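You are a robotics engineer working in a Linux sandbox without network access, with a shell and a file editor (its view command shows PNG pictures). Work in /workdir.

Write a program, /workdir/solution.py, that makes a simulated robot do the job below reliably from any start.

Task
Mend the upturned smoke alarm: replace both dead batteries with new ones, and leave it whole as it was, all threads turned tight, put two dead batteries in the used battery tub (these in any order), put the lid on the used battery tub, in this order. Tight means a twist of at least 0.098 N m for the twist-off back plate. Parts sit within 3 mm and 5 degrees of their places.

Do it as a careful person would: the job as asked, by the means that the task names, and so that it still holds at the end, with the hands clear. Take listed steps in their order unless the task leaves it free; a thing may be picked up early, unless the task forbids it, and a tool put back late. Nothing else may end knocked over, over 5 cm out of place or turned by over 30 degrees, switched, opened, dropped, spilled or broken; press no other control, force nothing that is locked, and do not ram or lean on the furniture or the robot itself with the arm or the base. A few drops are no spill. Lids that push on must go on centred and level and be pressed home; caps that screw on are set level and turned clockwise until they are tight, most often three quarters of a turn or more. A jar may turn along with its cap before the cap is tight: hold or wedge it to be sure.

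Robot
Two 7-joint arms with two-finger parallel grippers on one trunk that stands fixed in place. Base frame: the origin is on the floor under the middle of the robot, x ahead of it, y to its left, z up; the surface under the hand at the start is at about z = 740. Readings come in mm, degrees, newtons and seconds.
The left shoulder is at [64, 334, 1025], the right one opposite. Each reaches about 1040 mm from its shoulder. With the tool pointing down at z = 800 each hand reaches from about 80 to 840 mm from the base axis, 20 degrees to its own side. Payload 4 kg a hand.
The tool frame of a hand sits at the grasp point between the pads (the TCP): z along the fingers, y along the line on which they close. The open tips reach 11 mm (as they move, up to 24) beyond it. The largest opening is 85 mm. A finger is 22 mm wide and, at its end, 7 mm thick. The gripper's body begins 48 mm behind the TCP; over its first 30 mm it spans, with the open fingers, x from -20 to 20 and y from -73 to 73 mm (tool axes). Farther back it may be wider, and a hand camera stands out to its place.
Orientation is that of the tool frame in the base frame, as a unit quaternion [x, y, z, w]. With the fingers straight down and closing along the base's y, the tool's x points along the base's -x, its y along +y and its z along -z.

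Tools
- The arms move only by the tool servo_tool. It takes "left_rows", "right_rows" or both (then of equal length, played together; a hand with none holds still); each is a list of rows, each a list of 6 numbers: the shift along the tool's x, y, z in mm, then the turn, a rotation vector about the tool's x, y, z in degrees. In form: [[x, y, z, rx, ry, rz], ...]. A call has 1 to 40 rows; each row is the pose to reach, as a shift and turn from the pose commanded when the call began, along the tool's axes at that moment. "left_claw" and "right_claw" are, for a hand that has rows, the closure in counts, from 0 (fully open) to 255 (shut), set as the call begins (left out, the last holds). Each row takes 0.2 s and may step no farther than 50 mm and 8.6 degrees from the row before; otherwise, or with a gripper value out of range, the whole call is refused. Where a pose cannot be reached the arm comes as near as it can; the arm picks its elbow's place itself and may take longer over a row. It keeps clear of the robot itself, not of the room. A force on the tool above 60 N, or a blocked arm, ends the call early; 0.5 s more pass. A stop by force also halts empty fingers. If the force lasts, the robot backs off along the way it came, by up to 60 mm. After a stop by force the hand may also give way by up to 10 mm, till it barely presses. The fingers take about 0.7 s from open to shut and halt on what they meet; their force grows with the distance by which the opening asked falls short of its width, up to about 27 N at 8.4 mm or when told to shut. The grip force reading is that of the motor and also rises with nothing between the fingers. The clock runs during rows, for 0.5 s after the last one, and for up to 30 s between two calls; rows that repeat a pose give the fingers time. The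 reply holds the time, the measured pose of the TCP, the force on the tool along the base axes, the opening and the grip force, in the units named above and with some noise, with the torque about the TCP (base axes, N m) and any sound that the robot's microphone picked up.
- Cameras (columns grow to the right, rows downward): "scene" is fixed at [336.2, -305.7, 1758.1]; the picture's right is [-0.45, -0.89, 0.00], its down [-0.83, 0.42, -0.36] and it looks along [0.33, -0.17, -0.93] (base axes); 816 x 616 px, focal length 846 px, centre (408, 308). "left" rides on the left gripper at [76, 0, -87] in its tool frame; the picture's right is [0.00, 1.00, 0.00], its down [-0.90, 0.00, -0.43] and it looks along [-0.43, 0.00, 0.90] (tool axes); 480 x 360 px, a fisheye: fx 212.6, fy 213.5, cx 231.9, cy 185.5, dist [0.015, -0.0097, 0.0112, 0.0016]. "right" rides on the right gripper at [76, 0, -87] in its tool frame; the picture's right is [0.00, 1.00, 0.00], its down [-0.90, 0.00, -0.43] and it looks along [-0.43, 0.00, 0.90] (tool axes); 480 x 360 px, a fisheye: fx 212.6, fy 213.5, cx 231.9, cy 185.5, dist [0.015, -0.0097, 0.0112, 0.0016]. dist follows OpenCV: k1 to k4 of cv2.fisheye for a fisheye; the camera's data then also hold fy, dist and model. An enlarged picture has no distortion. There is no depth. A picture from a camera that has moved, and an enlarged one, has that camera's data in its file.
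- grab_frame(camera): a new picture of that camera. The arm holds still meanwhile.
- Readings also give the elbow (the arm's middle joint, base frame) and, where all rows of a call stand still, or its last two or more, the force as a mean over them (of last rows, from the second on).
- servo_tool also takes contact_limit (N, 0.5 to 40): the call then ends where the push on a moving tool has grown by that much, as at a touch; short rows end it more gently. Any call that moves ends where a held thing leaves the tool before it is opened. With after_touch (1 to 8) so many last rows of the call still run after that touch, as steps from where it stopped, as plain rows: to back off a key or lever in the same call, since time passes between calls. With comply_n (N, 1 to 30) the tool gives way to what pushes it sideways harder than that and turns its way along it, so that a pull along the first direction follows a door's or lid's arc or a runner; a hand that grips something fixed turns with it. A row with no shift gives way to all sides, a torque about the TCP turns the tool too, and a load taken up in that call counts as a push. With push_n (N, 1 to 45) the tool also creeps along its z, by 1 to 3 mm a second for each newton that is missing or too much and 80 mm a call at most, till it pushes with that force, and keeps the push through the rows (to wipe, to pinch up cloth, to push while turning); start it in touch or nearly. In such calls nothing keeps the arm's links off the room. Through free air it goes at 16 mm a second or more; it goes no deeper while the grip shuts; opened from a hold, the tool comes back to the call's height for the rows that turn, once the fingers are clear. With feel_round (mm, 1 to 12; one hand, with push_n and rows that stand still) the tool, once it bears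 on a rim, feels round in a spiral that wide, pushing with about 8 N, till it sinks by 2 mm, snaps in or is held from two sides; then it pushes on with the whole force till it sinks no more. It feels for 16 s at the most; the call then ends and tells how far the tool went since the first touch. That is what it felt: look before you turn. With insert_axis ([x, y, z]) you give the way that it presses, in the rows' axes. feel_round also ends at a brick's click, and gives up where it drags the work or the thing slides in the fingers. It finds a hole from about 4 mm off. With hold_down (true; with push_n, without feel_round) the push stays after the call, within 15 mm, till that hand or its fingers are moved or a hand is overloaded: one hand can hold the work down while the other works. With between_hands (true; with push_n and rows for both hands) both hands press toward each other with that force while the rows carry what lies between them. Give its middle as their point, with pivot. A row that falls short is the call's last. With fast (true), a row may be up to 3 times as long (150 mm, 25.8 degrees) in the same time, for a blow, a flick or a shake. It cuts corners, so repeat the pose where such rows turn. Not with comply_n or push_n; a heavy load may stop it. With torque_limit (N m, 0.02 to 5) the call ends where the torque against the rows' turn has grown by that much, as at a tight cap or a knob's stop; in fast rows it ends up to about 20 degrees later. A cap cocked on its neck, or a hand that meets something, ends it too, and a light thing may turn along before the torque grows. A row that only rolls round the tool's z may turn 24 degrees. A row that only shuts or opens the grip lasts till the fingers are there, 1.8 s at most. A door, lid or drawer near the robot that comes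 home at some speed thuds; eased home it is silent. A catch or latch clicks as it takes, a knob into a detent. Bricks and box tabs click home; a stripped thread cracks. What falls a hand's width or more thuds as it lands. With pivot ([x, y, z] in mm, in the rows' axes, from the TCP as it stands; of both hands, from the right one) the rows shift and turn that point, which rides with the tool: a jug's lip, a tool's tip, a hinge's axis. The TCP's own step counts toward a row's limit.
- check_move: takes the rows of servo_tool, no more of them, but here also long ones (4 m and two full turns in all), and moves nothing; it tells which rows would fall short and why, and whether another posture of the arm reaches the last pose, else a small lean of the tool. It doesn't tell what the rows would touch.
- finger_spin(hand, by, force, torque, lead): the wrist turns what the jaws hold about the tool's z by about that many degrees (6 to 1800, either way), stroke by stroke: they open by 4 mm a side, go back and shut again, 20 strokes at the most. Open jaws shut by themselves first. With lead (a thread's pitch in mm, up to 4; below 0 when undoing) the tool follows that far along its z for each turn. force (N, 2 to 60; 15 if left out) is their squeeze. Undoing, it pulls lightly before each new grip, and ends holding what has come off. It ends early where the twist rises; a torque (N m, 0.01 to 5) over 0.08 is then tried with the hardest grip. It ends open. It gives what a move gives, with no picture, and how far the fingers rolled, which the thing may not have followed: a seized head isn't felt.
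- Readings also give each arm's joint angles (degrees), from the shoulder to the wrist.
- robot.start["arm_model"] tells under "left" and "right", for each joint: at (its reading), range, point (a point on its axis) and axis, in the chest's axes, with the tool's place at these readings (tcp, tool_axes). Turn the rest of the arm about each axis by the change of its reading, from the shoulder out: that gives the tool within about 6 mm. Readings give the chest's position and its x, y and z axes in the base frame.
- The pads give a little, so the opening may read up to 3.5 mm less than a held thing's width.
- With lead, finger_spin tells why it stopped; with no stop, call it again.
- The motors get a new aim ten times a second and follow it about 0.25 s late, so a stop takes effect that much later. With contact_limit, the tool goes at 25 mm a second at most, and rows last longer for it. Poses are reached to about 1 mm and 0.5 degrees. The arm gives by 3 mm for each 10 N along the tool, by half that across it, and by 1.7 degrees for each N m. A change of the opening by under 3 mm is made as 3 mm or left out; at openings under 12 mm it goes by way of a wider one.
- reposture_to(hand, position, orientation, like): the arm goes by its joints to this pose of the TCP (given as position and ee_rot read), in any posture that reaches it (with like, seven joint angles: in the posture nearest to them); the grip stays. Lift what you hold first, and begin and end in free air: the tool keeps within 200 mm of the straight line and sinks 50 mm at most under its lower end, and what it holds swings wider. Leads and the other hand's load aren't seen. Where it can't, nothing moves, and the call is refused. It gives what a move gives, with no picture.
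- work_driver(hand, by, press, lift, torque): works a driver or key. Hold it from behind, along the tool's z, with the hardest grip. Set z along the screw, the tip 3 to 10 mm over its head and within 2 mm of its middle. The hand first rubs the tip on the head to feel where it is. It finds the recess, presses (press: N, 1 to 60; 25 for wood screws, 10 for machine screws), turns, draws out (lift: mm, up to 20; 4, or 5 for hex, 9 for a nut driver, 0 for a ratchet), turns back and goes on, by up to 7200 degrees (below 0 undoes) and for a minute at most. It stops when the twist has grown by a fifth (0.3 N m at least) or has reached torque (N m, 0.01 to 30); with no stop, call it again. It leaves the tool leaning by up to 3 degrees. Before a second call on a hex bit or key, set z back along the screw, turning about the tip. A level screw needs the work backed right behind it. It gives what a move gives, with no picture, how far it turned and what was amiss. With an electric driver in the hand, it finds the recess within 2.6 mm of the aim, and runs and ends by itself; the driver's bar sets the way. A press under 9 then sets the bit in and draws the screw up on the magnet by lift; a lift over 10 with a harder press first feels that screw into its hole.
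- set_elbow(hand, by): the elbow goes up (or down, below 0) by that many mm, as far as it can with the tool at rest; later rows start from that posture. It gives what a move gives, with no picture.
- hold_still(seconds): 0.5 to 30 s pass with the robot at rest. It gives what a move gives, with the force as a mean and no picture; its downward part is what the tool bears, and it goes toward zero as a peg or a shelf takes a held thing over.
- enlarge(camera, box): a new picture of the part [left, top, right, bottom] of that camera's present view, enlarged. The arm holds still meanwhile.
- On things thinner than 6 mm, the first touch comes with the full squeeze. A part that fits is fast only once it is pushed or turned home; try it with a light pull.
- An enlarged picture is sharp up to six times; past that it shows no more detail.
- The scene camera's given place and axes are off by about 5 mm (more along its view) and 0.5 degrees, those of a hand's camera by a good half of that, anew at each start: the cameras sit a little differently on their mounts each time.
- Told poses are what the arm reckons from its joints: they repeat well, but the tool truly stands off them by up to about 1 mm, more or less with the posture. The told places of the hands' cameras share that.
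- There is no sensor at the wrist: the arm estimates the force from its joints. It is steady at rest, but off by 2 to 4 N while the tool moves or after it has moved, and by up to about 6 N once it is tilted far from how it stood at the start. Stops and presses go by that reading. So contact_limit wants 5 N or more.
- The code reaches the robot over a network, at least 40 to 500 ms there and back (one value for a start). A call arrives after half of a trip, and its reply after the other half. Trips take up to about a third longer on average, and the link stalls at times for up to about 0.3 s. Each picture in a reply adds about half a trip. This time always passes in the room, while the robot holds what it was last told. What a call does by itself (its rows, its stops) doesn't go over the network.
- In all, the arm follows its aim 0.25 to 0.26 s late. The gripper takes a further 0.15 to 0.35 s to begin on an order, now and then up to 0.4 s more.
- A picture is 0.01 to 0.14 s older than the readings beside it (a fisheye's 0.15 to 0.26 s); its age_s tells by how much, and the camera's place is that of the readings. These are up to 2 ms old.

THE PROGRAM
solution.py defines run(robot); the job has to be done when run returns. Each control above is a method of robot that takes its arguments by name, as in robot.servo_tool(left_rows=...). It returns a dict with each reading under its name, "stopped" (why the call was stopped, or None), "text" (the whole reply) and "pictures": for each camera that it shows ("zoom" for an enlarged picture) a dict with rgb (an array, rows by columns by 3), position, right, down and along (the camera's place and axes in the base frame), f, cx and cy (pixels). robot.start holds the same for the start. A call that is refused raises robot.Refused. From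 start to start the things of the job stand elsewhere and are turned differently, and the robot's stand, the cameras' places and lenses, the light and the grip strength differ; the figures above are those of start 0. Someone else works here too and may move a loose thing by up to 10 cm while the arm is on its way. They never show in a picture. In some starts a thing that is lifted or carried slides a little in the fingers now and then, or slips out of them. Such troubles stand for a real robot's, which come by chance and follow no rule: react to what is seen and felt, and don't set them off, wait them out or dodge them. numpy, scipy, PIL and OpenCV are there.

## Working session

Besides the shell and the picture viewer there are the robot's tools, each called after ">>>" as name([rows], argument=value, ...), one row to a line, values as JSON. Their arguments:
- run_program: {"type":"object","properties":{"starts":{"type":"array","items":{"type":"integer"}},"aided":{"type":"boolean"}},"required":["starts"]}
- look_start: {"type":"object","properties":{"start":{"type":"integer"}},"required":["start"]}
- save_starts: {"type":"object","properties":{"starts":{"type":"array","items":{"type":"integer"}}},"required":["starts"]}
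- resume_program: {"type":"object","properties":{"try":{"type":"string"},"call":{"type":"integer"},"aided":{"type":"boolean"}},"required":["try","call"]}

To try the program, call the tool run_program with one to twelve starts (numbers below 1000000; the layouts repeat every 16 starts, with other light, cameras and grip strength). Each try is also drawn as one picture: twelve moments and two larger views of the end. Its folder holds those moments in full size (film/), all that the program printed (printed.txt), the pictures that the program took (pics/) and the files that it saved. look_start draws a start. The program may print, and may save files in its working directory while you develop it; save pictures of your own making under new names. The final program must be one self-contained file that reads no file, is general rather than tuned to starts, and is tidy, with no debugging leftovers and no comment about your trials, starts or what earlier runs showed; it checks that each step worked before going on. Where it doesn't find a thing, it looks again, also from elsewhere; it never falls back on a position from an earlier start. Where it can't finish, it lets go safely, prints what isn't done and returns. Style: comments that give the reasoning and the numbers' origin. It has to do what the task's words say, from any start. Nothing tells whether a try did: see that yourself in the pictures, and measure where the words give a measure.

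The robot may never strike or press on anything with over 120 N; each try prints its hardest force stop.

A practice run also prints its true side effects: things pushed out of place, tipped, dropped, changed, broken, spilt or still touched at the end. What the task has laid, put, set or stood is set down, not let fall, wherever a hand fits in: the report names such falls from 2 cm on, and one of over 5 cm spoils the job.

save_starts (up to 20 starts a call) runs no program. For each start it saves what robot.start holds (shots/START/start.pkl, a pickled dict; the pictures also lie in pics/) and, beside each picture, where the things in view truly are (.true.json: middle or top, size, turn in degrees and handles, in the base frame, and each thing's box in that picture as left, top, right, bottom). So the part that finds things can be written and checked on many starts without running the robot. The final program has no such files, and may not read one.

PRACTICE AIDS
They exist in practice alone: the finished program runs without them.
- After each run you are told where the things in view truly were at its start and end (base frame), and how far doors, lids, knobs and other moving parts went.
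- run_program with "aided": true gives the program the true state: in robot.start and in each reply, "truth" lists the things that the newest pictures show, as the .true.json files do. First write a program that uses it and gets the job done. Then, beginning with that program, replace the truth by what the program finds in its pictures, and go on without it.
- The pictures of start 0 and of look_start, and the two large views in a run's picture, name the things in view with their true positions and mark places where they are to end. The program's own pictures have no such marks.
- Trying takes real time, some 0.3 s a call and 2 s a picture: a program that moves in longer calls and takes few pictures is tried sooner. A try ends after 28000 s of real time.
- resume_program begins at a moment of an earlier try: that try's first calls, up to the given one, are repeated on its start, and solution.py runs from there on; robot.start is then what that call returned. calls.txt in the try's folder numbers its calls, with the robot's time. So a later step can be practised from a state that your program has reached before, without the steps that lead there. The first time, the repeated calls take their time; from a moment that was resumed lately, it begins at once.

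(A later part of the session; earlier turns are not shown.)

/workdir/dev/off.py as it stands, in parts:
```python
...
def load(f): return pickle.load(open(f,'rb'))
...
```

```bash
cd /workdir; cat src/c_arm.py
```

```text
# ---------------------------------------------------------------------------- the arms
# Hands are planned in an upright frame: the tool's frame turned half round its y, so that z runs
# from the fingers to the wrist. The camera then sits 76 mm out on the hand's -x side.

FLIP = np.diag([-1.0, 1.0, -1.0])
LEFT_SHOULDER = np.array([64.0, 334.0, 1025.0])
RIGHT_SHOULDER = LEFT_SHOULDER * [1, -1, 1]
MID_YAW = 152.0  # the middle of the yaws that the wrist can take over the table


def tip(opening):
    """How far the fingertips reach past the TCP: they swing on links 57.5 mm long."""
    return np.sqrt(57.5 ** 2 - (opening / 2 - 5.5) ** 2) - 33.0


def handy_turn(*poses):
    """0 or 180: the turn of the hand against a thing that suits the wrist best at all its poses."""
    return min((0, 180), key=lambda spin: max(abs(wrap(pose.yaw + spin - MID_YAW)) for pose in poses))


def within_reach(hand, below=0.0):
    """Leans the right hand toward or away from its shoulder, about a point below the TCP, as far as needed.

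    By the arm model the wrist's centre lies 310 mm behind the TCP and reaches from about 230 to 725 mm.
    """
    pivot = hand.raised(-below).p
    step = Pose(pivot, turn(0.5 * unit(np.cross(UP, RIGHT_SHOULDER - pivot)))) * Pose(-pivot)
    for _ in range(50):
        reach = np.linalg.norm(hand.raised(310).p - RIGHT_SHOULDER)
        if not 255 < reach < 720:
            hand = (step if reach >= 720 else step.inverse()) * hand
    return hand


class Arm:
    """One arm, moved by poses in the base frame.

    Rows count from the pose last commanded, which is never told: aim is the estimate of it.
    """

    def __init__(self, robot, side):
        self.robot, self.side, self.reply = robot, side, robot.start
        self.aim = self.pose
        self.width = 0.0  # of what the jaws hold
        self.heard = ""

    def read(self, name):
        return np.array(self.reply[f"{self.side}_{name}"], float)

    @property
    def pose(self):
        return Pose(self.read("position"), Rotation.from_quat(self.read("ee_rot")).as_matrix() @ FLIP)

    def play(self, poses, opening=None, **options):
        """One call of servo_tool. Gives whether it ran to its end."""
        steps = [self.aim.inverse() * pose for pose in poses]
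        options[f"{self.side}_rows"] = [np.r_[FLIP @ s.p, FLIP @ turn_vector(s.R)].tolist() for s in steps]
        if opening is not None:  # 0 counts are 85.4 mm, and each count shuts by 0.337 mm
            options[f"{self.side}_claw"] = int(np.clip(round((85.4 - opening) / 0.337), 0, 255)) if opening else 255
        self.reply = self.robot.servo_tool(**options)
        self.heard += " ".join(line for line in self.reply["text"].splitlines() if "heard" in line)
        stopped = self.reply["stopped"] or ""
        self.aim = self.pose if stopped or "push_n" in options else poses[-1]
        if self.width and ("left the tool" in stopped or self.read("opening") < self.width - 4):
            self.width = 0.0
            raise Trouble("it slipped out of the fingers")
        if stopped and not options.keys() & {"contact_limit", "push_n"}:
            raise Trouble(stopped)
        return not stopped

    def move(self, goal, step, opening=None, **options):
        """A straight move in rows of step mm and 8 degrees, then two rows of rest.

        The yaw changes on the side that the wrist can go. Gives whether it got there.
        """
        start = self.aim
        shift, lean = goal.p - start.p, goal.lean - start.lean
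        swing = wrap(goal.yaw - MID_YAW) - wrap(start.yaw - MID_YAW)
        count = int(max(np.linalg.norm(shift) / step, (abs(swing) + np.linalg.norm(lean)) / 8)) + 1
        poses = [flat(start.p + t * shift, start.yaw + t * swing).moved(twist=start.lean + t * lean)
                 for t in np.minimum(np.arange(1, count + 3) / count, 1)]
        # 20 rows keep each call's turn under 180 degrees
        return all(self.play(poses[i:i + 20], opening, **options) for i in range(0, len(poses), 20))

    def go(self, goal, opening=None, step=40.0, **options):
        """A move through free air. What it misses by corrects the aim, and so the next move."""
        for _ in range(3):
            self.move(goal, min(step, 30.0) if self.width else step, opening, **options)
            miss, twist = self.pose.p - goal.p, turn_vector(self.pose.R @ goal.R.T)
            if np.linalg.norm(miss) < 2 and np.linalg.norm(twist) < 1.5:
                self.aim = goal.moved(miss / 2, twist / 2)  # half of a small miss is friction's chance
                return
            self.aim = self.pose
            if np.linalg.norm(self.read("ft_force")) > 12:  # twice what the estimate may be off
                break
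        raise Trouble(f"the {self.side} hand doesn't get to {np.round(goal.p)}")

    def reposture(self, goal, joints):
        """Goes to goal in the posture nearest to these joint angles."""
        self.reply = self.robot.reposture_to(hand=self.side, position=goal.p.tolist(), like=joints,
                                             orientation=Rotation.from_matrix(goal.R @ FLIP).as_quat().tolist())
        self.aim = self.pose
        if self.reply["stopped"]:
            raise Trouble(self.reply["stopped"])

    def feel(self, goal, enough):
        """Goes slowly toward goal till it touches; gives how far short it stands, along its z.

        The force estimate can fake a touch, so one that is more than enough short is tried again.
        """
        for again in (False, True):
            if again:
                self.move(self.aim.raised(3), 3.0)
            self.move(goal, 3.0, contact_limit=6)
            short = (goal.inverse() * self.pose).p[2]
            if short <= enough:
                break
        return short

    def shut(self, width):
        """Grips a thing of that width, or else opens again.

        The pads' give makes it read up to 3.5 mm less; the tub's wall, if caught with it, 2.5 mm more.
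        """
        before = float(self.read("opening"))
        try:
            self.play([self.aim], 0)
            if not width - 3.5 < self.read("opening") < width + 1.5:
                raise Trouble(f"the jaws met {self.read('opening'):.0f} mm instead of {width:.0f}")
        except Trouble:
            self.release(before)
            raise
        self.width = width

    def release(self, opening):
        """Takes all push off the thing and opens."""
        self.width = 0.0
        self.move(self.pose, 5.0)
        self.play([self.aim], opening)
        self.play([self.aim] * 2)


# ---------------------------------------------------------------------------- finding things

class Eye:
    """The right hand's camera, and the ways of finding things with it."""

    AREA = np.array([[330.0, -720.0], [790.0, -150.0]])  # where the right hand can work on the table

    def __init__(self, robot, arm):
        self.robot, self.arm = robot, arm
        self.lens = robot.start["pictures"]["right"]
        self.on_hand = arm.pose.inverse() * camera_pose(self.lens)
        self.mount, self.cast = np.zeros(6), np.zeros(3)
        self.table = 740.0  # as the task tells it, till it has been felt
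        self.overview = []
        self.last = {}  # where each shape was last known to be

    @property
    def clear(self):
        """The TCP's height for travel: fingers and load pass 25 mm over the closed alarm."""
        return self.table + 110

    def rise(self, height=None):
        height = height or self.clear
        if self.arm.aim.p[2] < height - 5:
            self.arm.go(within_reach(self.arm.aim.at_height(height)), step=20.0)

    def travel(self, goal, opening=None, height=None):
        """Up to the clear height (or the one given), across, and warily down to goal."""
        height = height or self.clear
        self.rise(height)
        self.arm.go(within_reach(goal.at_height(max(goal.p[2], height))), opening)
        if goal.p[2] < height:
            self.arm.go(goal, step=5.0, contact_limit=10)

    def look(self, centre, half):
        """An enlarged picture that reaches half mm to each side of centre."""
        q = (self.arm.pose * self.on_hand).inverse().at(centre)
        f, off_axis = self.lens["f"], np.hypot(q[0], q[1]) + 1e-6
        middle = [self.lens["cx"], self.lens["cy"]] + f * np.arctan2(off_axis, q[2]) * q[:2] / off_axis
        size, frame = f * np.arctan(half / np.linalg.norm(q)), np.array(self.lens["rgb"].shape[1::-1])
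        box = np.r_[np.clip(middle - size, 0, frame - 60), np.clip(middle + size, 60, frame)]
        reply = self.robot.enlarge(camera="right", box=[int(side) for side in box])
        return View(reply["pictures"]["zoom"], self.arm.pose, self.mount, self.cast)

    def look_down(self, pose, half):
        """A picture from over pose, the hand so far aside that neither fingers nor load hide it."""
        hand = flat([*np.clip(pose.p[:2], *self.AREA), self.clear], pose.yaw + handy_turn(pose)) * Pose([90, 0, 0])
        # Small changes of the opening are dropped, so empty jaws wait at 45 mm, far from any grip's.
        self.travel(hand, None if self.arm.width else 45)
        return self.look(pose.p, half)

    def survey(self, shift):
        """Six pictures from 350 mm up that cover the area; shift varies where they are taken."""
        self.overview = []
        for y in (-620 + shift, -450 + shift, -280 + shift):
            self.travel(flat([600 - shift / 2, y + 76, self.table + 260], 90))
            for x in (470, 730):
                centre = np.array([x, y + 30, self.table])
                self.overview.append((self.look(centre, 200), centre))
        colours = np.concatenate([view.log[::8, ::8].reshape(-1, 3) for view, _ in self.overview])
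        self.cast[:] = np.median(colours - colours[:, 1:2], axis=0)  # most of it all is table

    def leads(self, shape, wanted):
        """The three likeliest places of shape in the survey's pictures."""
        hits = [(score, pose) for view, centre in self.overview for floor in shape.floors[::2]
                for score, pose in search(view, shape, Pose(centre).raised(floor + shape.rest), 135, 1.5, 3)
                if score > shape.sure - 0.15 and wanted(pose) and view.shows(shape, pose)]
        leads = []
        for _, pose in sorted(hits, key=lambda hit: -hit[0]):
            if all(apart(pose, lead) > 40 for lead in leads):
                leads.append(pose)
        return leads[:3]

    def guesses(self, shape, wanted):
        """Where to look: where it was, round about there, then wherever new surveys suggest."""
        first = [self.last[shape]] if shape in self.last else self.leads(shape, wanted)
        yield from first
        for near in first[:1]:
            yield from (near.moved(turn(angle * UP) @ [85, 0, 0]) for angle in range(0, 360, 60))
        for shift in (0, 85):
            self.survey(shift)
            yield from self.leads(shape, wanted)

    def pick_out(self, view, shape, guess, wanted):
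        """The best hit round guess: level on one of the floors or else, after a fall, leaning on something."""
        def best_in(planes):
            hits = [hit for plane in planes for hit in search(view, shape, plane, 65, 1.3, 4)
                    if wanted(hit.pose) and view.shows(shape, hit.pose)]
            # Of two twins, such as the cells, the one at the guess is meant.
            return max(hits, key=lambda hit: hit.score + 0.15 * (apart(hit.pose, guess) < 12), default=Hit(0.0, guess))

        ground = Pose(guess.p).at_height(self.table + shape.rest)
        level = best_in(ground.raised(floor) for floor in shape.floors)
        if level.score > shape.sure + 0.15 or not all(shape.tilt):
            return level
        leaning = best_in(ground.raised(22).moved(twist=turn(angle * UP) @ [30, 0, 0]) for angle in range(0, 360, 45))
        climbed = [climb(view, shape, hit) for hit in (level, leaning) if hit.score > shape.sure - 0.2]
        return max([level] + [hit for hit in climbed if hit.score > level.score + 0.05], key=lambda hit: hit.score)

    def inspect(self, shape, guess, wanted):
        """Searches round guess, moving over a likely hit for a square look. Gives view and pose."""
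        for _ in range(3):
            view = self.look_down(guess, shape.radius + 60)
            score, pose = self.pick_out(view, shape, guess, wanted)
            if score < shape.sure - 0.2:
                return None
            if apart(pose, guess) < 12 and abs(wrap(pose.yaw - guess.yaw, 180)) < 20:
                return (view, pose) if score > shape.sure else None
            guess = pose
        return None

    def sight(self, shape, wanted=lambda pose: True):
        """Finds a thing and measures it in one picture from above. Gives view and pose."""
        for guess in self.guesses(shape, wanted):
            found = self.inspect(shape, guess, wanted)
            if found:
                view, pose = found
                return view, self.note(shape, fit([view], shape, pose, [3, 3, 0, 0, 0, 3])[0], view)
        raise Trouble(f"the {shape.name} is nowhere to be seen")

    def note(self, shape, pose, view):
        """Keeps a thing's pose, the right way round by its marks in view, and gives it."""
        self.last[shape] = max(pose, pose.spun(180), key=lambda pose: shape.front(view, pose))
        return self.last[shape]

    def locate(self, shape, opening, wanted=lambda pose: True, goal=None):
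        """Finds a thing, hovers over it as for a grip, and measures its height and tilt too.

        The picture from above gives the line of sight, the one from the hover how far along it
        the thing lies. goal is where it is to go, which bears on the turn of the hand.
        """
        above, pose = self.sight(shape, wanted)
        views = []
        if isinstance(shape, Cell):  # its flanks tell its height only when seen from the side too
            across = self.arm.aim.R[:, 1]
            self.travel(self.arm.aim.moved(-np.copysign(70, across[0]) * across))
            views.append(self.look(pose.p, shape.radius + 25))
        self.travel(flat(pose.p, pose.yaw + handy_turn(pose, goal or pose)).at_height(self.clear), opening)
        views.append(self.look(pose.p, shape.radius + 25))
        starts = [pose]
        if pose.tilt > 5:  # one picture tells a tilt only to about 10 degrees
            starts += [pose.moved(twist=more * unit(pose.lean)) for more in (-10, -5, 5, 10)]
        heights = self.table + shape.rest + np.arange(0, 60, 2.5)
        pose, agreement = max((triangulate(above, views, shape, start, heights) for start in starts),
                              key=lambda result: result[1])
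        if agreement < (0.5 if shape.face_up(views[-1], pose) else 0.33):  # the lid's label is a third of its edges
            raise Trouble(f"the pictures of the {shape.name} don't agree")
        return self.note(shape, pose, above)

    def standing(self, shape):
        """Looks from both sides for a fallen plate or lid that stands on its long edge. Gives its pose or None."""
        near = self.last[shape].spun(90).at_height(self.table + 28)  # half its width
        for side in (near.spun(handy_turn(near) + spin) for spin in (0, 180)):
            self.travel((side * Pose([-80, 0, 0])).at_height(self.clear), 85)
            view = self.look(near.p, 120)
            walls = [side.spun(yaw) * Pose([x, 0, 0], turn([0, -90, 0]))
                     for yaw in range(-45, 46, 15) for x in range(-60, 61, 10)]
            # An upright face lies in shade, so the holes in it may show lighter as well as darker.
            hits = [search(view, shape, wall, 45, 1.3, faint=True)[0] for wall in walls]
            for score, pose in sorted(hits, key=lambda hit: -hit.score):
                on_edge = abs(pose.p[2] - near.p[2]) < 10 and abs(pose.R[2, 0]) < 0.2
                if score > shape.sure and on_edge and view.shows(shape, pose):
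                    return pose
        return None

    def calibrate(self, plate):
        """Finds the camera's error on its mount, from pictures of the plate all round and from above.

        Turning the hand swings the error round the true place; so it gives that place too.
        """
        views = []
        for yaw, height in ((15, 0), (105, 0), (195, 0), (285, 0), (150, 75)):
            self.travel(flat(plate.p, yaw).at_height(self.clear + height), 85)
            views.append(self.look(plate.p, 65))
        views.append(self.look_down(plate, 65))
        # The task puts a hand camera's error at about 3 mm and 0.3 degrees. The fit reaches only
        # 3 mm, so a search over five times that, in height too, gives it its start.
        hits = max(([search(view, PLATE, plate.raised(z), 25)[0] for view in views[:4]] for z in range(-15, 16, 3)),
                   key=lambda hits: sum(hit.score for hit in hits))
        centre = np.r_[np.mean([hit.pose.p[:2] for hit in hits], axis=0), plate.p[2]]
        self.mount[:3] += np.mean([(centre - hit.pose.p) @ view.hand.R for view, hit in zip(views, hits)], axis=0)
        plate, agreement = fit(views, PLATE, flat(centre, plate.yaw), [3, 3, 0, 0, 0, 3],
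                               (3.0, 3.0, 1.5, 0.8), [3, 3, 3, 0.4, 0.4, 0.4])
        if agreement < 0.7:
            self.mount[:] = 0
            raise Trouble("the pictures of the plate don't agree")
        self.last[PLATE] = plate
        return plate

    def free_spot(self, near, avoid):
        """A bare place on the table for a thing and the fingers, close to near and 60 mm from avoid."""
        spots = [flat(near.p, angle).at_height(self.table) * Pose([radius, 0, 0])
                 for radius in range(140, 340, 25) for angle in sorted(range(0, 360, 15), key=lambda a: abs(a - 180))]
        for spot in spots:
            inside = np.all(spot.p[:2] > self.AREA[0] + 50) and np.all(spot.p[:2] < self.AREA[1] - 50)
            view = min(self.overview, key=lambda station: np.linalg.norm(station[1] - spot.p))[0]
            if inside and all(apart(spot, other) > 60 for other in avoid) and view.plain(spot.p, 72, 0.03):
                if self.look_down(spot, 100).plain(spot.p, 60, 0.07):  # from close by, shadows reach 0.04
                    return spot
                avoid = avoid + [spot]
        raise Trouble("there is no bare place on the table")
```

```bash
cd /workdir; ls runs/060_start197 | head -20; wc -l runs/060_start197/log.txt; sed -n 1,12p runs/060_start197/log.txt | cut -c1-220; cat dev/wrap.py; cat /tmp/views.py; cat /tmp/tr.py
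```

```text
calls.txt
film
film.png
log.txt
pics
printed.txt
solution.py
views.pkl
830 runs/060_start197/log.txt
> measure_up
      #1 t4 l [ 375.8   99.7 1040.2] y129.9 F [-0.3  0.   0. ] Tz -0.13 op 0.0 elb 1435 {'left_claw': 255}  
> survey 0
      #2 t8 r [ 600.4 -543.8  999.9] y90.1 F [-0.7 -3.1  0.2] Tz -0.1 op 85.3 elb 1348   
      #3 view 0
      #4 view 1
      #5 t12 r [ 600.1 -374.3 1000.3] y90.1 F [-1.  -1.2  1. ] Tz -0.08 op 85.3 elb 1374   
      #6 view 2
      #7 view 3
      #8 t15 r [ 599.8 -204.3  999.9] y90.1 F [-1.3 -2.2  2.5] Tz -0.16 op 85.3 elb 1366   
      #9 view 4
      #10 view 5


# ======================================================================== DEV ONLY
import pickle as _pk, time as _tm, traceback as _tb
np.set_printoptions(suppress=True, precision=1, linewidth=220)
_L = open('log.txt', 'w'); _S = dict(truth=[], n=0, views=[], t0=_tm.time())
def _log(*a): print(*a, file=_L, flush=True)
def _P(p): return '%s y%.1f l%s' % (p.p, p.yaw, p.lean[:2]) if isinstance(p, Pose) else ('%.2f' % p if isinstance(p, float) else ('' if isinstance(p, View) else (p.name if isinstance(p, Shape) else ('(' + ' '.join(_P(x) for x in p) + ')' if isinstance(p, tuple) else ('' if callable(p) else str(p))))))
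_N = {'back plate': 'twist-off', 'open alarm': 'upturned', 'rim': 'upturned', 'tub': 'used battery tub', 'lid': 'green tub lid', 'new battery': 'fresh', 'dead battery': 'dead batt'}
def _T(shape, pose):
    c = [t for t in _S['truth'] or [] if _N[shape.name] in t['name'] and 'centre' in t]
    if not c: return ''
    t = min(c, key=lambda t: np.linalg.norm(pose.p - t['centre']))
    return ' TRUE d=%s dy=%.1f tilt %s' % (pose.p - t['centre'], wrap(pose.yaw - t['yaw']), t['tilt'])
class _R:
    def __init__(s, r): s.r = r; s.start = r.start; s.Refused = r.Refused
    def __getattr__(s, n):
        def f(**k):
            r = getattr(s.r, n)(**k); _S['n'] += 1
            if n == "grab_frame": pass
            elif n == "enlarge": _S['truth'] = r.get('truth'); _S['pic'] = r['pictures']['zoom']
            else:
                h = 'left' if 'left_rows' in k or k.get('hand') == 'left' else 'right'
                o = {a: b for a, b in k.items() if 'rows' not in a}
                _log('      #%d t%.0f %s' % (_S['n'], r['clock'], h[0]), np.array(r[h + '_position']), 'y%.1f' % Pose([0, 0, 0], Rotation.from_quat(r[h + '_ee_rot']).as_matrix() @ FLIP).yaw, 'F', np.array(r[h + '_ft_force']), 'Tz', r[h + '_ft_torque'][2], 'op', r[h + '_opening'], 'elb', round(r[h + '_elbow'][2]), o or '', (r['stopped'] or '')[17:70], ' '.join(l for l in r['text'].splitlines() if 'heard' in l))
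            return r
        return f
def _wrap(owner, name):
    g = getattr(owner, name)
    def f(self, *a, **k):
        _log('>', name, *[_P(x) for x in a])
        try: r = g(self, *a, **k)
        except Trouble as e: _log('< ', name, 'TROUBLE', e); raise
        if r is not None: _log('< ', name, _P(r))
        if name in ('see_load', 'grip'): _log('   held', _P(self.held), _T(self.load, self.right.pose * self.held))
        if name == 'measure_up': _log('   table', round(self.eye.table, 2), 'mount', np.round(self.eye.mount, 2).tolist())
        return r
    setattr(owner, name, f)
for _n in 'measure_up take_plate_off undo_plate plate_is_off bin_dead_cell count_binned fill_bay bay_is_filled close_alarm press_cells seat_plate lock_plate alarm_is_closed lay_down_here close_tub tub_is_closed grip see_load lower press put_down lay_aside hold_alarm take_cell withdraw fetch nudge carry'.split(): _wrap(Job, _n)
for _n in 'survey inspect locate free_spot'.split(): _wrap(Eye, _n)
_wrap(Arm, 'feel')
_fit = fit
def fit(views, shape, pose, *a, **k):
    r = _fit(views, shape, pose, *a, **k); _log('    fit', shape.name, len(views), _P(r[0]), 'q%.2f' % r[1], _T(shape, r[0])); return r
_po = Eye.pick_out
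def _pk_out(self, view, shape, *a):
    r = _po(self, view, shape, *a); _log('    pick', shape.name, 'score %.2f' % r.score); return r
Eye.pick_out = _pk_out
_se = search
def search(view, shape, *a, **k):
    r = _se(view, shape, *a, **k)
    if shape.name == 'rim': _log('    rimscore %.2f' % r[0].score)
    return r
_ld = Eye.leads
def _leads(self, shape, wanted):
    r = _ld(self, shape, wanted); _log('    leads', shape.name, *[_P(p) for p in r]); return r
Eye.leads = _leads
_tri = triangulate
def triangulate(above, views, shape, *a):
    r = _tri(above, views, shape, *a); _log('    agree', shape.name, '%.2f' % r[1]); return r
_look = Eye.look
def _lk(self, *a):
    v = _look(self, *a); p = _S['pic']; i = len(_S['views'])
    _S['views'].append(dict(p, rgb=cv2.imencode('.jpg', np.ascontiguousarray(p['rgb'][:, :, ::-1]), [1, 97, cv2.IMWRITE_JPEG_SAMPLING_FACTOR, cv2.IMWRITE_JPEG_SAMPLING_FACTOR_444])[1], tcp=v.hand.p, R=v.hand.R, mount=v.mount, cast=v.cast, truth=_S['truth']))
    _log('      #%d view %d' % (_S['n'], i)); return v
Eye.look = _lk
_share = View.share
def _sh(self, hues, pose, half):
    r = _share(self, hues, pose, half)
    if half == (42, 11.5): _log('    area', round(r * 84 * 23))
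    return r
View.share = _sh
_run = run
def run(robot):
    try: _run(_R(robot))
    except Exception: _log(_tb.format_exc()); print(_tb.format_exc()[-600:])
    finally:
        _pk.dump(_S['views'], open('views.pkl', 'wb')); _log('END calls', _S['n'], 'views', len(_S['views']), 'real', round(_tm.time() - _S['t0']))
_wrap(Eye, 'standing'); _wrap(Job, 'turn_over')
import sys,pickle,cv2,numpy as np
out=sys.argv[1]; ims=[]
for a in sys.argv[2:]:
    d,ids=a.split(':'); V=pickle.load(open(f'/workdir/runs/{d}/views.pkl','rb'))
    for i in map(int,ids.split(',')):
        im=cv2.imdecode(V[i]['rgb'],1); h,w=im.shape[:2]; s=500/max(h,w); im=cv2.resize(im,(int(w*s),int(h*s)),interpolation=cv2.INTER_AREA)
        c=np.zeros((500,500,3),np.uint8); c[:im.shape[0],:im.shape[1]]=im; cv2.putText(c,f'{d[-4:]}:{i}',(5,20),0,0.7,(0,255,255),2); ims.append(c)
while len(ims)%3: ims.append(np.zeros((500,500,3),np.uint8))
cv2.imwrite(out,np.vstack([np.hstack(ims[i:i+3]) for i in range(0,len(ims),3)]))
import sys,pickle
V=pickle.load(open(f'/workdir/runs/{sys.argv[1]}/views.pkl','rb'))
for i in map(int,sys.argv[2].split(',')):
    print(i, V[i]['tcp'].round(1), [(t['name'][:9],t['centre'],t['yaw'],t['tilt']) for t in V[i]['truth'] if 'twist' in t['name'] or 'upturned' in t['name']])
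```

```bash
cd /workdir; grep -n "^> take_cell\|^> nudge\|TROUBLE\|fit tub" runs/060_start197/log.txt | cut -c1-170 | head -50
```

```text
46:    fit tub 1 [ 407.2 -267.1  774.7] y28.7 l[0. 0.] q0.79  TRUE d=[-0.8  0.9 16.7] dy=179.7 tilt 0
65:> take_cell new battery [ 632.4 -646.   751.1] y-52.4 l[0.3 0.2]
118:> take_cell new battery [ 573.5 -441.2  747.1] y-64.9 l[-0.3 -0.1]
124:<  grip TROUBLE the right hand doesn't get to [ 573. -441.  785.]
125:> nudge new battery [ 573.5 -441.2  747.1] y-64.9 l[-0.3 -0.1] [ 0.4 -0.9  0. ] 38 745.10
130:<  take_cell TROUBLE the right hand doesn't get to [ 573. -441.  785.]
151:> take_cell new battery [ 552.4 -391.9  746.7] y-65.6 l[0.2 0.1]
185:    fit tub 1 [ 407.4 -267.3  774.7] y28.8 l[0. 0.] q0.80  TRUE d=[-0.6  0.7 16.7] dy=179.8 tilt 0
203:> take_cell new battery [ 509.2 -419.2  747.2] y0.8 l[ 0.  -0.6]
256:> take_cell new battery [ 380.7 -229.3  747.3] y31.9 l[ 0.  -0.1]
293:    fit tub 1 [ 373.  -322.2  774.7] y25.0 l[0. 0.] q0.73  TRUE d=[-1.   0.8 16.7] dy=-180.0 tilt 0
312:> take_cell new battery [ 508.8 -417.6  747. ] y-0.1 l[0.  0.2]
365:> take_cell new battery [ 576.  -415.2  746.5] y-105.3 l[ 0.7 -0.2]
371:<  grip TROUBLE the right hand doesn't get to [ 576. -415.  784.]
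372:> nudge new battery [ 576.  -415.2  746.5] y-105.3 l[ 0.7 -0.2] [-0.3 -1.  -0. ] 38 744.50
377:<  take_cell TROUBLE the right hand doesn't get to [ 576. -415.  784.]
397:> take_cell new battery [ 561.5 -466.9  746.6] y-105.4 l[ 0.2 -0.1]
431:    fit tub 1 [ 373.3 -322.2  774.7] y24.9 l[0. 0.] q0.71  TRUE d=[-0.7  0.8 16.7] dy=179.9 tilt 0
450:> take_cell new battery [ 509.1 -418.9  747.3] y-0.2 l[-0.  -0.1]
551:> take_cell new battery [ 670.1 -618.2  750.9] y126.8 l[0.4 0.3]
585:    fit tub 1 [ 373.5 -322.3  774.7] y25.0 l[0. 0.] q0.79  TRUE d=[-0.5  0.7 16.7] dy=-180.0 tilt 0
604:> take_cell new battery [ 508.8 -419.3  747.1] y179.7 l[0.  0.1]
657:> take_cell new battery [ 586.2 -388.8  747. ] y72.0 l[ 0.4 -0.1]
663:<  grip TROUBLE the right hand doesn't get to [ 586. -389.  784.]
664:> nudge new battery [ 586.2 -388.8  747. ] y72.0 l[ 0.4 -0.1] [0.3 1.  0. ] 38 744.99
669:<  take_cell TROUBLE the right hand doesn't get to [ 586. -389.  784.]
690:> take_cell new battery [ 602.6 -337.3  746.3] y71.9 l[ 0.7 -0.2]
724:    fit tub 1 [ 373.1 -322.2  774.7] y25.1 l[0. 0.] q0.75  TRUE d=[-0.9  0.8 16.7] dy=-179.9 tilt 0
742:> take_cell new battery [ 509.4 -418.9  746.9] y-179.5 l[-0.   0.3]
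794:> take_cell new battery [ 408.  -228.2  746.6] y-169.4 l[-0.1  0.6]
828:    fit tub 1 [ 373.1 -322.1  774.7] y25.0 l[0. 0.] q0.75  TRUE d=[-0.9  0.9 16.7] dy=-180.0 tilt 0
```

```bash
cd /workdir; cat > /tmp/tr2.py <<'E'
import sys,pickle,numpy as np
V=pickle.load(open(f'/workdir/runs/{sys.argv[1]}/views.pkl','rb'))
last={}
for i,v in enumerate(V):
    for t in v['truth'] or []:
        if 'centre' in t and any(k in t['name'] for k in ('upturned','used battery tub')):
            c=np.r_[t['centre'],t['yaw'],t['tilt']]
            if t['name'] not in last or np.abs(c-last[t['name']]).max()>1.0:
                print(i,t['name'][:14],c); last[t['name']]=c
E
for s in 196 197 198; do echo == $s; python3 /tmp/tr2.py 060_start$s; done
```

```text
== 196
0 used battery t [ 554. -219.  758.    0.    0.]
0 upturned smoke [ 650. -420.  771.  -90.    0.]
23 upturned smoke [ 651. -419.  775.  -90.    6.]
37 used battery t [ 556. -218.  758.    0.    0.]
43 used battery t [ 559. -218.  758.    1.    0.]
49 used battery t [ 561. -217.  758.    1.    0.]
55 used battery t [ 563. -216.  758.    0.    0.]
== 197
0 used battery t [ 408. -268.  758. -151.    0.]
0 upturned smoke [ 650. -420.  771.  -90.    0.]
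37 used battery t [ 374. -323.  758. -155.    0.]
== 198
0 used battery t [ 618. -231.  758.   24.    0.]
0 upturned smoke [ 700. -420.  771.  -90.    0.]
38 used battery t [ 621. -229.  758.   24.    0.]
44 used battery t [ 620. -227.  758.   22.    0.]
47 used battery t [ 618. -227.  758.   21.    0.]
72 used battery t [ 618. -230.  758.   23.    0.]
86 upturned smoke [ 701. -420.  773.  -90.    3.]
```

```bash
cd /workdir; sed -n 225,292p runs/060_start197/log.txt | cut -c1-200; echo; grep -n "view 2[0-3]$" runs/060_start196/log.txt; sed -n 82,160p runs/060_start196/log.txt | cut -c1-200
```

```text
<  inspect ( [ 380.2 -229.6  746.5] y30.3 l[0. 0.])
    fit new battery 1 [ 380.6 -229.3  746.5] y31.6 l[0. 0.] q0.94  TRUE d=[-1.4  0.7 -0.5] dy=-0.4 tilt 28
      #112 t235 r [ 267.7 -221.9  849.4] y-146.6 F [-0.1 -3.2  1.2] Tz -0.19 op 45.2 elb 1432   
      #113 t236 r [ 268.1 -221.2  849.2] y-146.6 F [ 1.2 -2.9  1.1] Tz -0.17 op 45.2 elb 1432 {'contact_limit': 10}  
      #114 view 32
      #115 t239 r [ 380.8 -229.9  849.3] y-148.2 F [-1.3 -2.  -0.3] Tz -0.11 op 25.8 elb 1407 {'right_claw': 176}  
      #116 view 33
    fit new battery 3 [ 380.6 -229.5  747.2] y32.0 l[ 0.1 -0.1] q0.87  TRUE d=[-1.4  0.5  0.2] dy=-0.0 tilt 28
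    fit new battery 1 [ 380.6 -229.5  747.2] y32.0 l[ 0.1 -0.1] q0.75  TRUE d=[-1.4  0.5  0.2] dy=-0.0 tilt 28
    fit new battery 1 [ 380.6 -229.6  747.2] y32.0 l[ 0.1 -0.1] q0.95  TRUE d=[-1.4  0.4  0.2] dy=-0.0 tilt 28
    fit new battery 1 [ 380.6 -229.4  747.2] y32.0 l[ 0.1 -0.1] q0.95  TRUE d=[-1.4  0.6  0.2] dy=-0.0 tilt 28
    agree new battery 0.88
<  locate [ 380.6 -229.5  747.2] y32.0 l[ 0.1 -0.1]
> locate new battery 26.00
> inspect new battery [ 380.6 -229.5  747.2] y32.0 l[ 0.1 -0.1] 
      #117 t243 r [ 304.2 -276.9  849.1] y-148.2 F [-1.5 -1.4  2.2] Tz -0.2 op 45.2 elb 1429 {'right_claw': 120}  
      #118 view 34
    pick new battery score 0.81
<  inspect ( [ 380.6 -229.5  746.5] y30.3 l[0. 0.])
    fit new battery 1 [ 380.8 -229.4  746.5] y31.5 l[0. 0.] q0.94  TRUE d=[-1.2  0.6 -0.5] dy=-0.5 tilt 28
      #119 t245 r [ 267.2 -217.8  849.7] y-148.2 F [-0.8 -2.5  0.5] Tz -0.18 op 45.2 elb 1432   
      #120 t247 r [ 267.8 -217.1  849.7] y-148.2 F [ 0.7 -3.6  1.2] Tz -0.23 op 45.2 elb 1431 {'contact_limit': 10}  
      #121 view 35
      #122 t249 r [ 380.9 -229.7  849.7] y-148.2 F [-0.2 -2.1  0.8] Tz -0.12 op 25.8 elb 1407 {'right_claw': 176}  
      #123 view 36
    fit new battery 3 [ 380.7 -229.3  747.3] y31.9 l[ 0.  -0.1] q0.83  TRUE d=[-1.3  0.7  0.3] dy=-0.1 tilt 28
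    fit new battery 1 [ 380.7 -229.4  747.3] y31.9 l[ 0.  -0.1] q0.79  TRUE d=[-1.3  0.6  0.3] dy=-0.1 tilt 28
    fit new battery 1 [ 380.8 -229.4  747.3] y31.9 l[ 0.  -0.1] q0.95  TRUE d=[-1.2  0.6  0.3] dy=-0.1 tilt 28
    fit new battery 1 [ 380.7 -229.   747.3] y31.9 l[ 0.  -0.1] q0.97  TRUE d=[-1.3  1.   0.3] dy=-0.1 tilt 28
    agree new battery 0.90
<  locate [ 380.7 -229.3  747.3] y31.9 l[ 0.  -0.1]
> take_cell new battery [ 380.7 -229.3  747.3] y31.9 l[ 0.  -0.1]
> grip new battery [ 380.7 -229.3  747.3] y31.9 l[ 0.  -0.1] None
      #124 t253 r [ 380.7 -229.6  849.8] y-148.2 F [-0.6 -2.1  0.7] Tz -0.11 op 25.8 elb 1407 {'right_claw': 176}  
      #125 t257 r [ 380.5 -228.8  784.7] y-148.1 F [-0.8 -2.6  0. ] Tz -0.07 op 25.8 elb 1377 {'contact_limit': 10}  
> feel [ 380.7 -229.3  766.8] y-148.1 l[0. 0.] 2.00
      #126 t259 r [ 380.6 -229.   767. ] y-148.2 F [-0.4 -2.7  2.9] Tz 0.05 op 25.8 elb 1367 {'contact_limit': 6}  
<  feel 0.18
      #127 t261 r [ 380.4 -229.1  767. ] y-148.1 F [-0.3 -2.5  2.7] Tz 0.05 op 13.9 elb 1367 {'right_claw': 255}  
   held [ -0.2   0.  -19.7] y180.0 l[0.  0.1]  TRUE d=[-1.5  1.   0.3] dy=-0.1 tilt 28
> lay_aside
> free_spot [ 649.3 -419.5  795.5] y-89.9 l[0. 0.] []
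      #128 t263 r [ 380.5 -228.9  849.6] y-148.1 F [-1.1 -1.  -0.3] Tz -0.31 op 13.9 elb 1407   
      #129 t266 r [ 418.5 -419.9  849.2] y180.0 F [-1.6 -1.1  0.7] Tz -0.11 op 13.9 elb 1401   
      #130 view 37
<  free_spot [ 509.3 -419.5  739.5] y180.0 l[0. 0.]
> carry [ 509.3 -419.5  771.5] y-0.0 l[0. 0.]
      #131 t268 r [ 508.7 -419.3  850.1] y180.0 F [-2.1 -1.  -0.1] Tz -0.18 op 13.9 elb 1370   
      #132 t272 r [ 508.8 -419.6  791.3] y180.0 F [-0.8 -1.5 -0.5] Tz 0.07 op 13.9 elb 1343 {'contact_limit': 10}  
> lower [ 509.3 -419.5  746.5] y-0.0 l[0. 0.] 4
> feel [ 509.1 -419.5  758.1] y180.0 l[0.  0.1] 12
      #133 t275 r [ 509.2 -419.3  767.1] y180.0 F [-1.8 -0.7  2.2] Tz -0.01 op 13.9 elb 1330 {'contact_limit': 6}  (right hand): the force on the tool changed by as mu 
<  feel 8.97
<  lower 0.97
> put_down
      #134 t277 r [ 509.2 -419.4  767.1] y180.0 F [-1.8 -1.   2. ] Tz -0.01 op 13.9 elb 1330   
      #135 t278 r [ 509.2 -419.4  767.1] y180.0 F [-1.9 -0.9  2. ] Tz -0.01 op 25.8 elb 1330 {'right_claw': 176}  
      #136 t280 r [ 509.2 -419.4  767.1] y180.0 F [-1.8 -0.8  1.7] Tz -0.01 op 25.8 elb 1330   
      #137 t282 r [ 509.1 -419.3  786.8] y180.0 F [-1.6 -2.5 -1.2] Tz -0.3 op 25.8 elb 1341   
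      #138 t284 r [ 509.2 -419.7  849.3] y180.0 F [-1.7 -2.6 -1.4] Tz -0.24 op 25.8 elb 1370   
> inspect tub [ 407.4 -267.3  774.7] y28.8 l[0. 0.] 
      #139 t286 r [ 328.7 -310.6  849.4] y-151.8 F [-0.8 -3.8 -1. ] Tz -0.07 op 44.9 elb 1426 {'right_claw': 120}  
      #140 view 38
    pick tub score 0.98
      #141 t289 r [ 292.4 -360.2  849.2] y-154.7 F [ 0.4 -1.   0.4] Tz -0.07 op 44.9 elb 1433 {'right_claw': 120}  
      #142 view 39
    pick tub score 0.98
<  inspect ( [ 373.6 -321.9  774.7] y25.2 l[0. 0.])

104:      #56 view 20
110:      #59 view 21
112:      #61 view 22
137:      #72 view 23
      #47 t89 r [ 578.  -399.1  849.6] y82.1 F [ 0.2  0.3 -1.5] Tz -0.01 op 19.6 elb 1348   
> locate new battery 26.00
> inspect new battery [ 578.6 -398.8  759.8] y-97.9 l[0. 0.] 
      #48 t91 r [ 591.  -309.6  849.7] y82.1 F [ 0.3  2.3 -0.4] Tz 0.03 op 44.9 elb 1342 {'right_claw': 120}  
      #49 view 17
    pick new battery score 0.73
<  inspect ( [ 579.9 -398.8  746.8] y78.9 l[0. 0.])
    fit new battery 1 [ 580.1 -398.9  746.8] y81.0 l[0. 0.] q0.75  TRUE d=[ 1.1  0.1 -0.2] dy=179.0 tilt 5
      #50 t92 r [ 521.5 -299.7  850.7] y82.1 F [-0.3  1.2 -1.5] Tz 0.03 op 44.9 elb 1375   
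      #51 t94 r [ 521.3 -299.6  849.5] y82.1 F [-0.2  1.3 -1.5] Tz 0.06 op 44.9 elb 1375 {'contact_limit': 10}  
      #52 view 18
      #53 t96 r [ 580.5 -399.5  849.5] y81.1 F [ 0.4  2.2 -1. ] Tz 0.17 op 26.9 elb 1346 {'right_claw': 176}  
      #54 view 19
    fit new battery 3 [ 580.1 -398.8  747. ] y-98.9 l[ 0.3 -0. ] q0.76  TRUE d=[ 1.1  0.2 -0. ] dy=-0.9 tilt 5
    fit new battery 1 [ 580.2 -398.9  747. ] y-98.9 l[ 0.3 -0. ] q0.80  TRUE d=[ 1.2  0.1 -0. ] dy=-0.9 tilt 5
    fit new battery 1 [ 580.3 -398.7  747. ] y-98.9 l[ 0.3 -0. ] q0.74  TRUE d=[ 1.3  0.3 -0. ] dy=-0.9 tilt 5
    fit new battery 1 [ 579.9 -398.8  747. ] y-98.9 l[ 0.3 -0. ] q0.90  TRUE d=[ 0.9  0.2 -0. ] dy=-0.9 tilt 5
    agree new battery 0.81
<  locate [ 580.1 -398.8  747. ] y-98.9 l[ 0.3 -0. ]
> locate new battery 26.00
> inspect new battery [ 580.1 -398.8  747. ] y-98.9 l[ 0.3 -0. ] 
      #55 t99 r [ 594.1 -310.   849.5] y81.1 F [-0.2  1.3 -0.3] Tz 0.02 op 44.9 elb 1341 {'right_claw': 120}  
      #56 view 20
    pick new battery score 0.73
<  inspect ( [ 580.1 -398.8  746.8] y78.9 l[0. 0.])
    fit new battery 1 [ 580.2 -398.8  746.8] y81.3 l[0. 0.] q0.75  TRUE d=[ 1.2  0.2 -0.2] dy=179.3 tilt 5
      #57 t101 r [ 524.5 -299.4  850.3] y81.1 F [-0.1  0.6 -0.2] Tz 0.14 op 44.9 elb 1374   
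      #58 t102 r [ 525.4 -298.9  849.1] y81.1 F [-0.4  0.8  0. ] Tz 0.14 op 44.9 elb 1373 {'contact_limit': 10}  
      #59 view 21
      #60 t104 r [ 580.6 -398.9  849.1] y81.6 F [-0.7  0.8 -1.1] Tz -0.06 op 26.9 elb 1345 {'right_claw': 176}  
      #61 view 22
    fit new battery 3 [ 580.1 -398.8  747.4] y-98.6 l[ 0.2 -0. ] q0.79  TRUE d=[1.1 0.2 0.4] dy=-0.6 tilt 5
    fit new battery 1 [ 580.2 -398.8  747.4] y-98.6 l[ 0.2 -0. ] q0.76  TRUE d=[1.2 0.2 0.4] dy=-0.6 tilt 5
    fit new battery 1 [ 580.3 -398.9  747.4] y-98.6 l[ 0.2 -0. ] q0.70  TRUE d=[1.3 0.1 0.4] dy=-0.6 tilt 5
    fit new battery 1 [ 580.  -398.8  747.4] y-98.6 l[ 0.2 -0. ] q0.90  TRUE d=[1.  0.2 0.4] dy=-0.6 tilt 5
    agree new battery 0.79
<  locate [ 580.1 -398.8  747.4] y-98.6 l[ 0.2 -0. ]
> take_cell new battery [ 580.1 -398.8  747.4] y-98.6 l[ 0.2 -0. ]
> grip new battery [ 580.1 -398.8  747.4] y-98.6 l[ 0.2 -0. ] None
      #62 t107 r [ 580.5 -398.9  850.4] y81.6 F [-0.1  0.9 -1.3] Tz 0.01 op 26.9 elb 1346 {'right_claw': 176}  
      #63 t109 r [ 581.  -398.4  810.6] y81.6 F [0.2 0.4 1. ] Tz 0.01 op 26.9 elb 1330 {'contact_limit': 10}  (right hand): the force on the tool changed by as mu 
      #64 t111 r [ 579.5 -398.9  808.4] y81.6 F [-1.2  0.8  2.2] Tz 0.03 op 26.9 elb 1329 {'contact_limit': 10} (right hand): the force on the tool changed by as muc 
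      #65 t112 r [ 579.6 -399.7  808.2] y81.1 F [-2.1 -0.4  2.5] Tz -0.02 op 26.9 elb 1329 {'contact_limit': 10} (right hand): the force on the tool changed by as muc 
<  grip TROUBLE the right hand doesn't get to [ 580. -399.  785.]
> nudge new battery [ 580.1 -398.8  747.4] y-98.6 l[ 0.2 -0. ] [-0.1 -1.  -0. ] 38 745.37
      #66 t114 r [ 580.4 -398.5  848.7] y81.1 F [-1.3  0.2  0.2] Tz -0.02 op 26.9 elb 1345   
      #67 t117 r [ 575.  -436.4  849.1] y171.6 F [-0.4  1.5 -1.3] Tz 0.07 op 0.0 elb 1338 {'right_claw': 255}  
      #68 t121 r [ 574.  -435.6  769.3] y171.6 F [-0.7  0.4 -0.5] Tz 0.15 op 0.0 elb 1303 {'contact_limit': 10}  
      #69 t124 r [ 582.6 -382.2  770. ] y171.3 F [-0.9  0.5 -1.9] Tz 0.07 op 0.0 elb 1304 {'contact_limit': 12}  
<  take_cell TROUBLE the right hand doesn't get to [ 580. -399.  785.]
> withdraw
      #70 t126 r [ 582.9 -382.2  849.9] y171.2 F [-1.5  1.4 -1.3] Tz -0.05 op 0.0 elb 1340   
> locate new battery 26.00
> inspect new battery [ 586.9 -354.3  747.4] y-98.6 l[0. 0.] 
      #71 t130 r [ 600.6 -265.5  850.2] y81.2 F [-1.2  2.4 -0.1] Tz 0.03 op 45.3 elb 1335 {'right_claw': 120}  
      #72 view 23
    pick new battery score 0.72
<  inspect ( [ 590.8 -346.5  746.8] y78.9 l[0. 0.])
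    fit new battery 1 [ 590.4 -347.1  746.8] y81.5 l[0. 0.] q0.76  TRUE d=[ 1.4 -0.1 -0.2] dy=179.5 tilt 0
      #73 t132 r [ 531.1 -255.1  850. ] y81.2 F [-0.7  0.2 -0.3] Tz 0.06 op 45.3 elb 1368   
      #74 view 24
      #75 t134 r [ 590.6 -347.1  849.8] y81.2 F [-0.1  1.8 -0.7] Tz 0.08 op 26.0 elb 1342 {'right_claw': 176}  
      #76 view 25
    fit new battery 3 [ 590.3 -347.   747.1] y-98.7 l[ 0.2 -0. ] q0.76  TRUE d=[ 1.3 -0.   0.1] dy=-0.7 tilt 0
    fit new battery 1 [ 590.4 -347.1  747.1] y-98.7 l[ 0.2 -0. ] q0.76  TRUE d=[ 1.4 -0.1  0.1] dy=-0.7 tilt 0
    fit new battery 1 [ 590.2 -347.   747.1] y-98.7 l[ 0.2 -0. ] q0.72  TRUE d=[ 1.2 -0.   0.1] dy=-0.7 tilt 0
    fit new battery 1 [ 590.2 -346.9  747.1] y-98.7 l[ 0.2 -0. ] q0.85  TRUE d=[1.2 0.1 0.1] dy=-0.7 tilt 0
    agree new battery 0.78
<  locate [ 590.3 -347.   747.1] y-98.7 l[ 0.2 -0. ]
> take_cell new battery [ 590.3 -347.   747.1] y-98.7 l[ 0.2 -0. ]
> grip new battery [ 590.3 -347.   747.1] y-98.7 l[ 0.2 -0. ] None
      #77 t137 r [ 590.5 -346.9  849.9] y81.2 F [-0.1  1.8 -0.6] Tz 0.08 op 26.0 elb 1342 {'right_claw': 176}  
      #78 t140 r [ 590.4 -346.9  784.1] y81.2 F [ 0.1  0.4 -1.4] Tz 0.17 op 26.0 elb 1313 {'contact_limit': 10}  
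> feel [ 590.3 -347.   766.6] y81.3 l[0. 0.] 2.00
      #79 t143 r [ 590.4 -347.3  766.3] y81.8 F [ 0.4  0.9 -1.8] Tz 0.01 op 26.0 elb 1304 {'contact_limit': 6}  
<  feel -0.28
      #80 t144 r [ 590.4 -347.3  766.3] y81.8 F [ 0.5  0.8 -1.8] Tz 0.0 op 14.0 elb 1304 {'right_claw': 255}  
   held [  0.3   0.  -19.2] y180.0 l[0. 0.]  TRUE d=[ 1.4 -0.1  0.1] dy=-0.2 tilt 0
> lay_aside
```

```bash
cd /workdir; cat src/b_vision.py | sed -n 1,135p; grep -l slipped runs/04[34]*/printed.txt | wc -l; grep -h "While" runs/04[34]*/printed.txt | sort | uniq -c | cut -c1-170
```

```text
# ---------------------------------------------------------------------------- shapes
# A shape is a set of edge points, each a row of place, normal and tangent. The normal points
# to the side where the shape's tint is stronger. Tints are weights on log R, G and B, so an
# edge's contrast depends neither on the brightness nor on the camera's colour cast.
# All sizes are the things' own, measured in pictures rectified to their planes.

GREY = (0.3, 0.5, 0.2)
RED = (1.0, -1.0, 0.0)
BLUE = (0.0, -1.0, 1.0)
GREEN = (0.0, 1.0, -1.0)
PURPLE = (0.5, -1.0, 0.5)
BROWN = (1.0, 0.0, -1.0)


def outline(half_x, half_y, corner, sign, centre=(0, 0, 0), gap=2.0):
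    """Edge points round a rectangle with round corners; sign 1 is stronger outside."""
    rows = []
    for quarter in range(4):
        R = turn(90 * quarter * UP)
        a, b = (half_x, half_y) if quarter % 2 == 0 else (half_y, half_x)
        straight, arc = 2 * (b - corner), corner * np.pi / 2
        for s in spread(straight, gap):
            rows.append([R @ [a, s, 0], R[:, 0], R[:, 1]])
        for s in spread(arc, gap):
            A = turn((45 + 90 * s / arc) * UP)
            rows.append([R @ ([a - corner, b - corner, 0] + corner * A[:, 0]), R @ A[:, 0], R @ A[:, 1]])
    rows = np.array(rows)
    rows[:, 0] += centre
    rows[:, 1] *= sign
    return rows


def spread(length, gap):
    """Evenly spaced places along a stretch of that length, about its middle."""
    count = int(round(length / gap))
    return (np.arange(count) - (count - 1) / 2) * length / max(count, 1)


def arcs(radius, half_angle, sign, gap=2.5):
    """Edge points on two opposite arcs about the x axis."""
    angles = spread(2 * half_angle, np.degrees(gap / radius))
    frames = [turn((a + end) * UP) for end in (0, 180) for a in angles]
    return np.array([[radius * A[:, 0], sign * A[:, 0], A[:, 1]] for A in frames])


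class Shape:
    """A thing as the camera knows it, with x along its length."""

    tint = GREY
    hues = None  # range of its hue in degrees (0 is red, 90 blue); None for a colourless thing
    core = (38, 19)  # half sizes of the part whose colour is tested
    sure = 0.6  # a search score that other things on the table don't reach
    faint = False  # it may show lighter or darker than its ground
    floors = (0, 13, 26, 38, 51)  # heights of what it may lie on, from the table to the alarm
    tilt = (8, 8)  # how far its tilt may be off after the search, in degrees about x and y
    level = 3  # a measured tilt under this lies within the measurement's error of level

    def __init__(self, name, radius, rest, points=None):
        """radius bounds it; rest is the height of its origin over what it lies on."""
        self.name, self.radius, self.rest, self.points = name, radius, rest, points

    def edges(self, eye):
        return self.points

    def sketch(self):
        """The edges by which it is searched for."""
        return self.edges(1e4 * UP)

    def front(self, view, pose):
        """A measure that is larger for the true pose than for the half-turned one."""
        return 0.0

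    def face_up(self, view, pose):
        return True


class Plate(Shape):
    """z = 0 on its top face: the middle hole, two oval holes and the two bayonet slots."""

    def __init__(self):
        ovals = [outline(4.25, 2.05, 2.05, 1, (x, 0, 0), 1.5) for x in (-27.0, 27.0)]
        super().__init__("back plate", 47, 5.0, np.concatenate(
            ovals + [outline(10.65, 10.65, 10.65, 1, gap=1.5), arcs(38.5, 18, -1), arcs(43.5, 18, 1)]))

    def front(self, view, pose):
        """The ripple of the words OPEN and LOCK, which stand along its +y side."""
        line = view.sample(GREY, patch(pose, (-19, 19), (18, 20.5), grain=0.3)).mean(axis=1)
        return np.std(gaussian_filter1d(line, 1) - gaussian_filter1d(line, 8))

    def face_up(self, view, pose):
        """Only the top has ribs, from 24 mm out: about 0.25 lighter than the shade at their feet."""
        lines = [view.sample(GREY, patch(pose.spun(spin), (-25, 25), (21, 25))).mean(axis=0) for spin in (0, 180)]
        return np.mean([line[-1] - line.min() for line in lines]) > 0.08


class Deck(Shape):
    """The open alarm, z = 0 on the two red and two dark squares by its bays; and its rim."""

    sure, floors, tilt = 0.56, (0,), (0, 0)

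    def __init__(self):
        squares = [outline(3.95, 4.45, 0, 1, (x, y, 0), 1.5) for x in (-32.2, 32.2) for y in (-14.6, 14.6)]
        self.rim = Shape("rim", 52, 0, np.concatenate([outline(49.9, 49.9, 49.9, -1, (0, 0, 2.7), 6.0),
                                                       outline(47.7, 47.7, 47.7, 1, (0, 0, 2.7), 6.0)]))
        super().__init__("open alarm", 52, 50.6, np.concatenate(squares + [self.rim.points]))

    def sketch(self):
        """The squares are too fine to search by: the rim, and the cross of cell well and finger channel."""
        well, channel = outline(26.2, 21.8, 0, 1), outline(12.4, 35.0, 0, 1)
        return np.concatenate([well[np.abs(well[:, 0, 0]) > 12.4], channel[np.abs(channel[:, 0, 1]) > 21.8],
                               outline(51.0, 51.0, 51.0, -1, gap=4.0)])

    def front(self, view, pose):
        """The red plus marks lie toward +x."""
        return np.nanmean(view.sample(RED, patch(pose, (28, 36), (-19, 19))))


class Tub(Shape):
    """z = 0 on the clear tub's rim, which shows as a bright band."""

    sure, faint, floors, tilt = 0.88, True, (0,), (0, 0)

    def __init__(self):
        super().__init__("tub", 52, 35.2, np.concatenate([outline(44.85, 25.85, 9.0, -1),
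                                                          outline(42.45, 23.3, 6.5, 1, gap=4.0)]))

    def sketch(self):
        return outline(43.7, 24.6, 7.5, 1)


class Lid(Shape):
    """z = 0 on its top: the outline and the white label. Face down, only the outline scores."""

    tint, hues, core, sure = GREEN, (-125, -75), (45, 27), 0.4

3
      2 While trying to put the lid on the tub: it slipped out of the fingers
      6 While trying to put the lid on the tub: the lid doesn't snap on
      2 While trying to take the back plate off: it slipped out of the fingers
```

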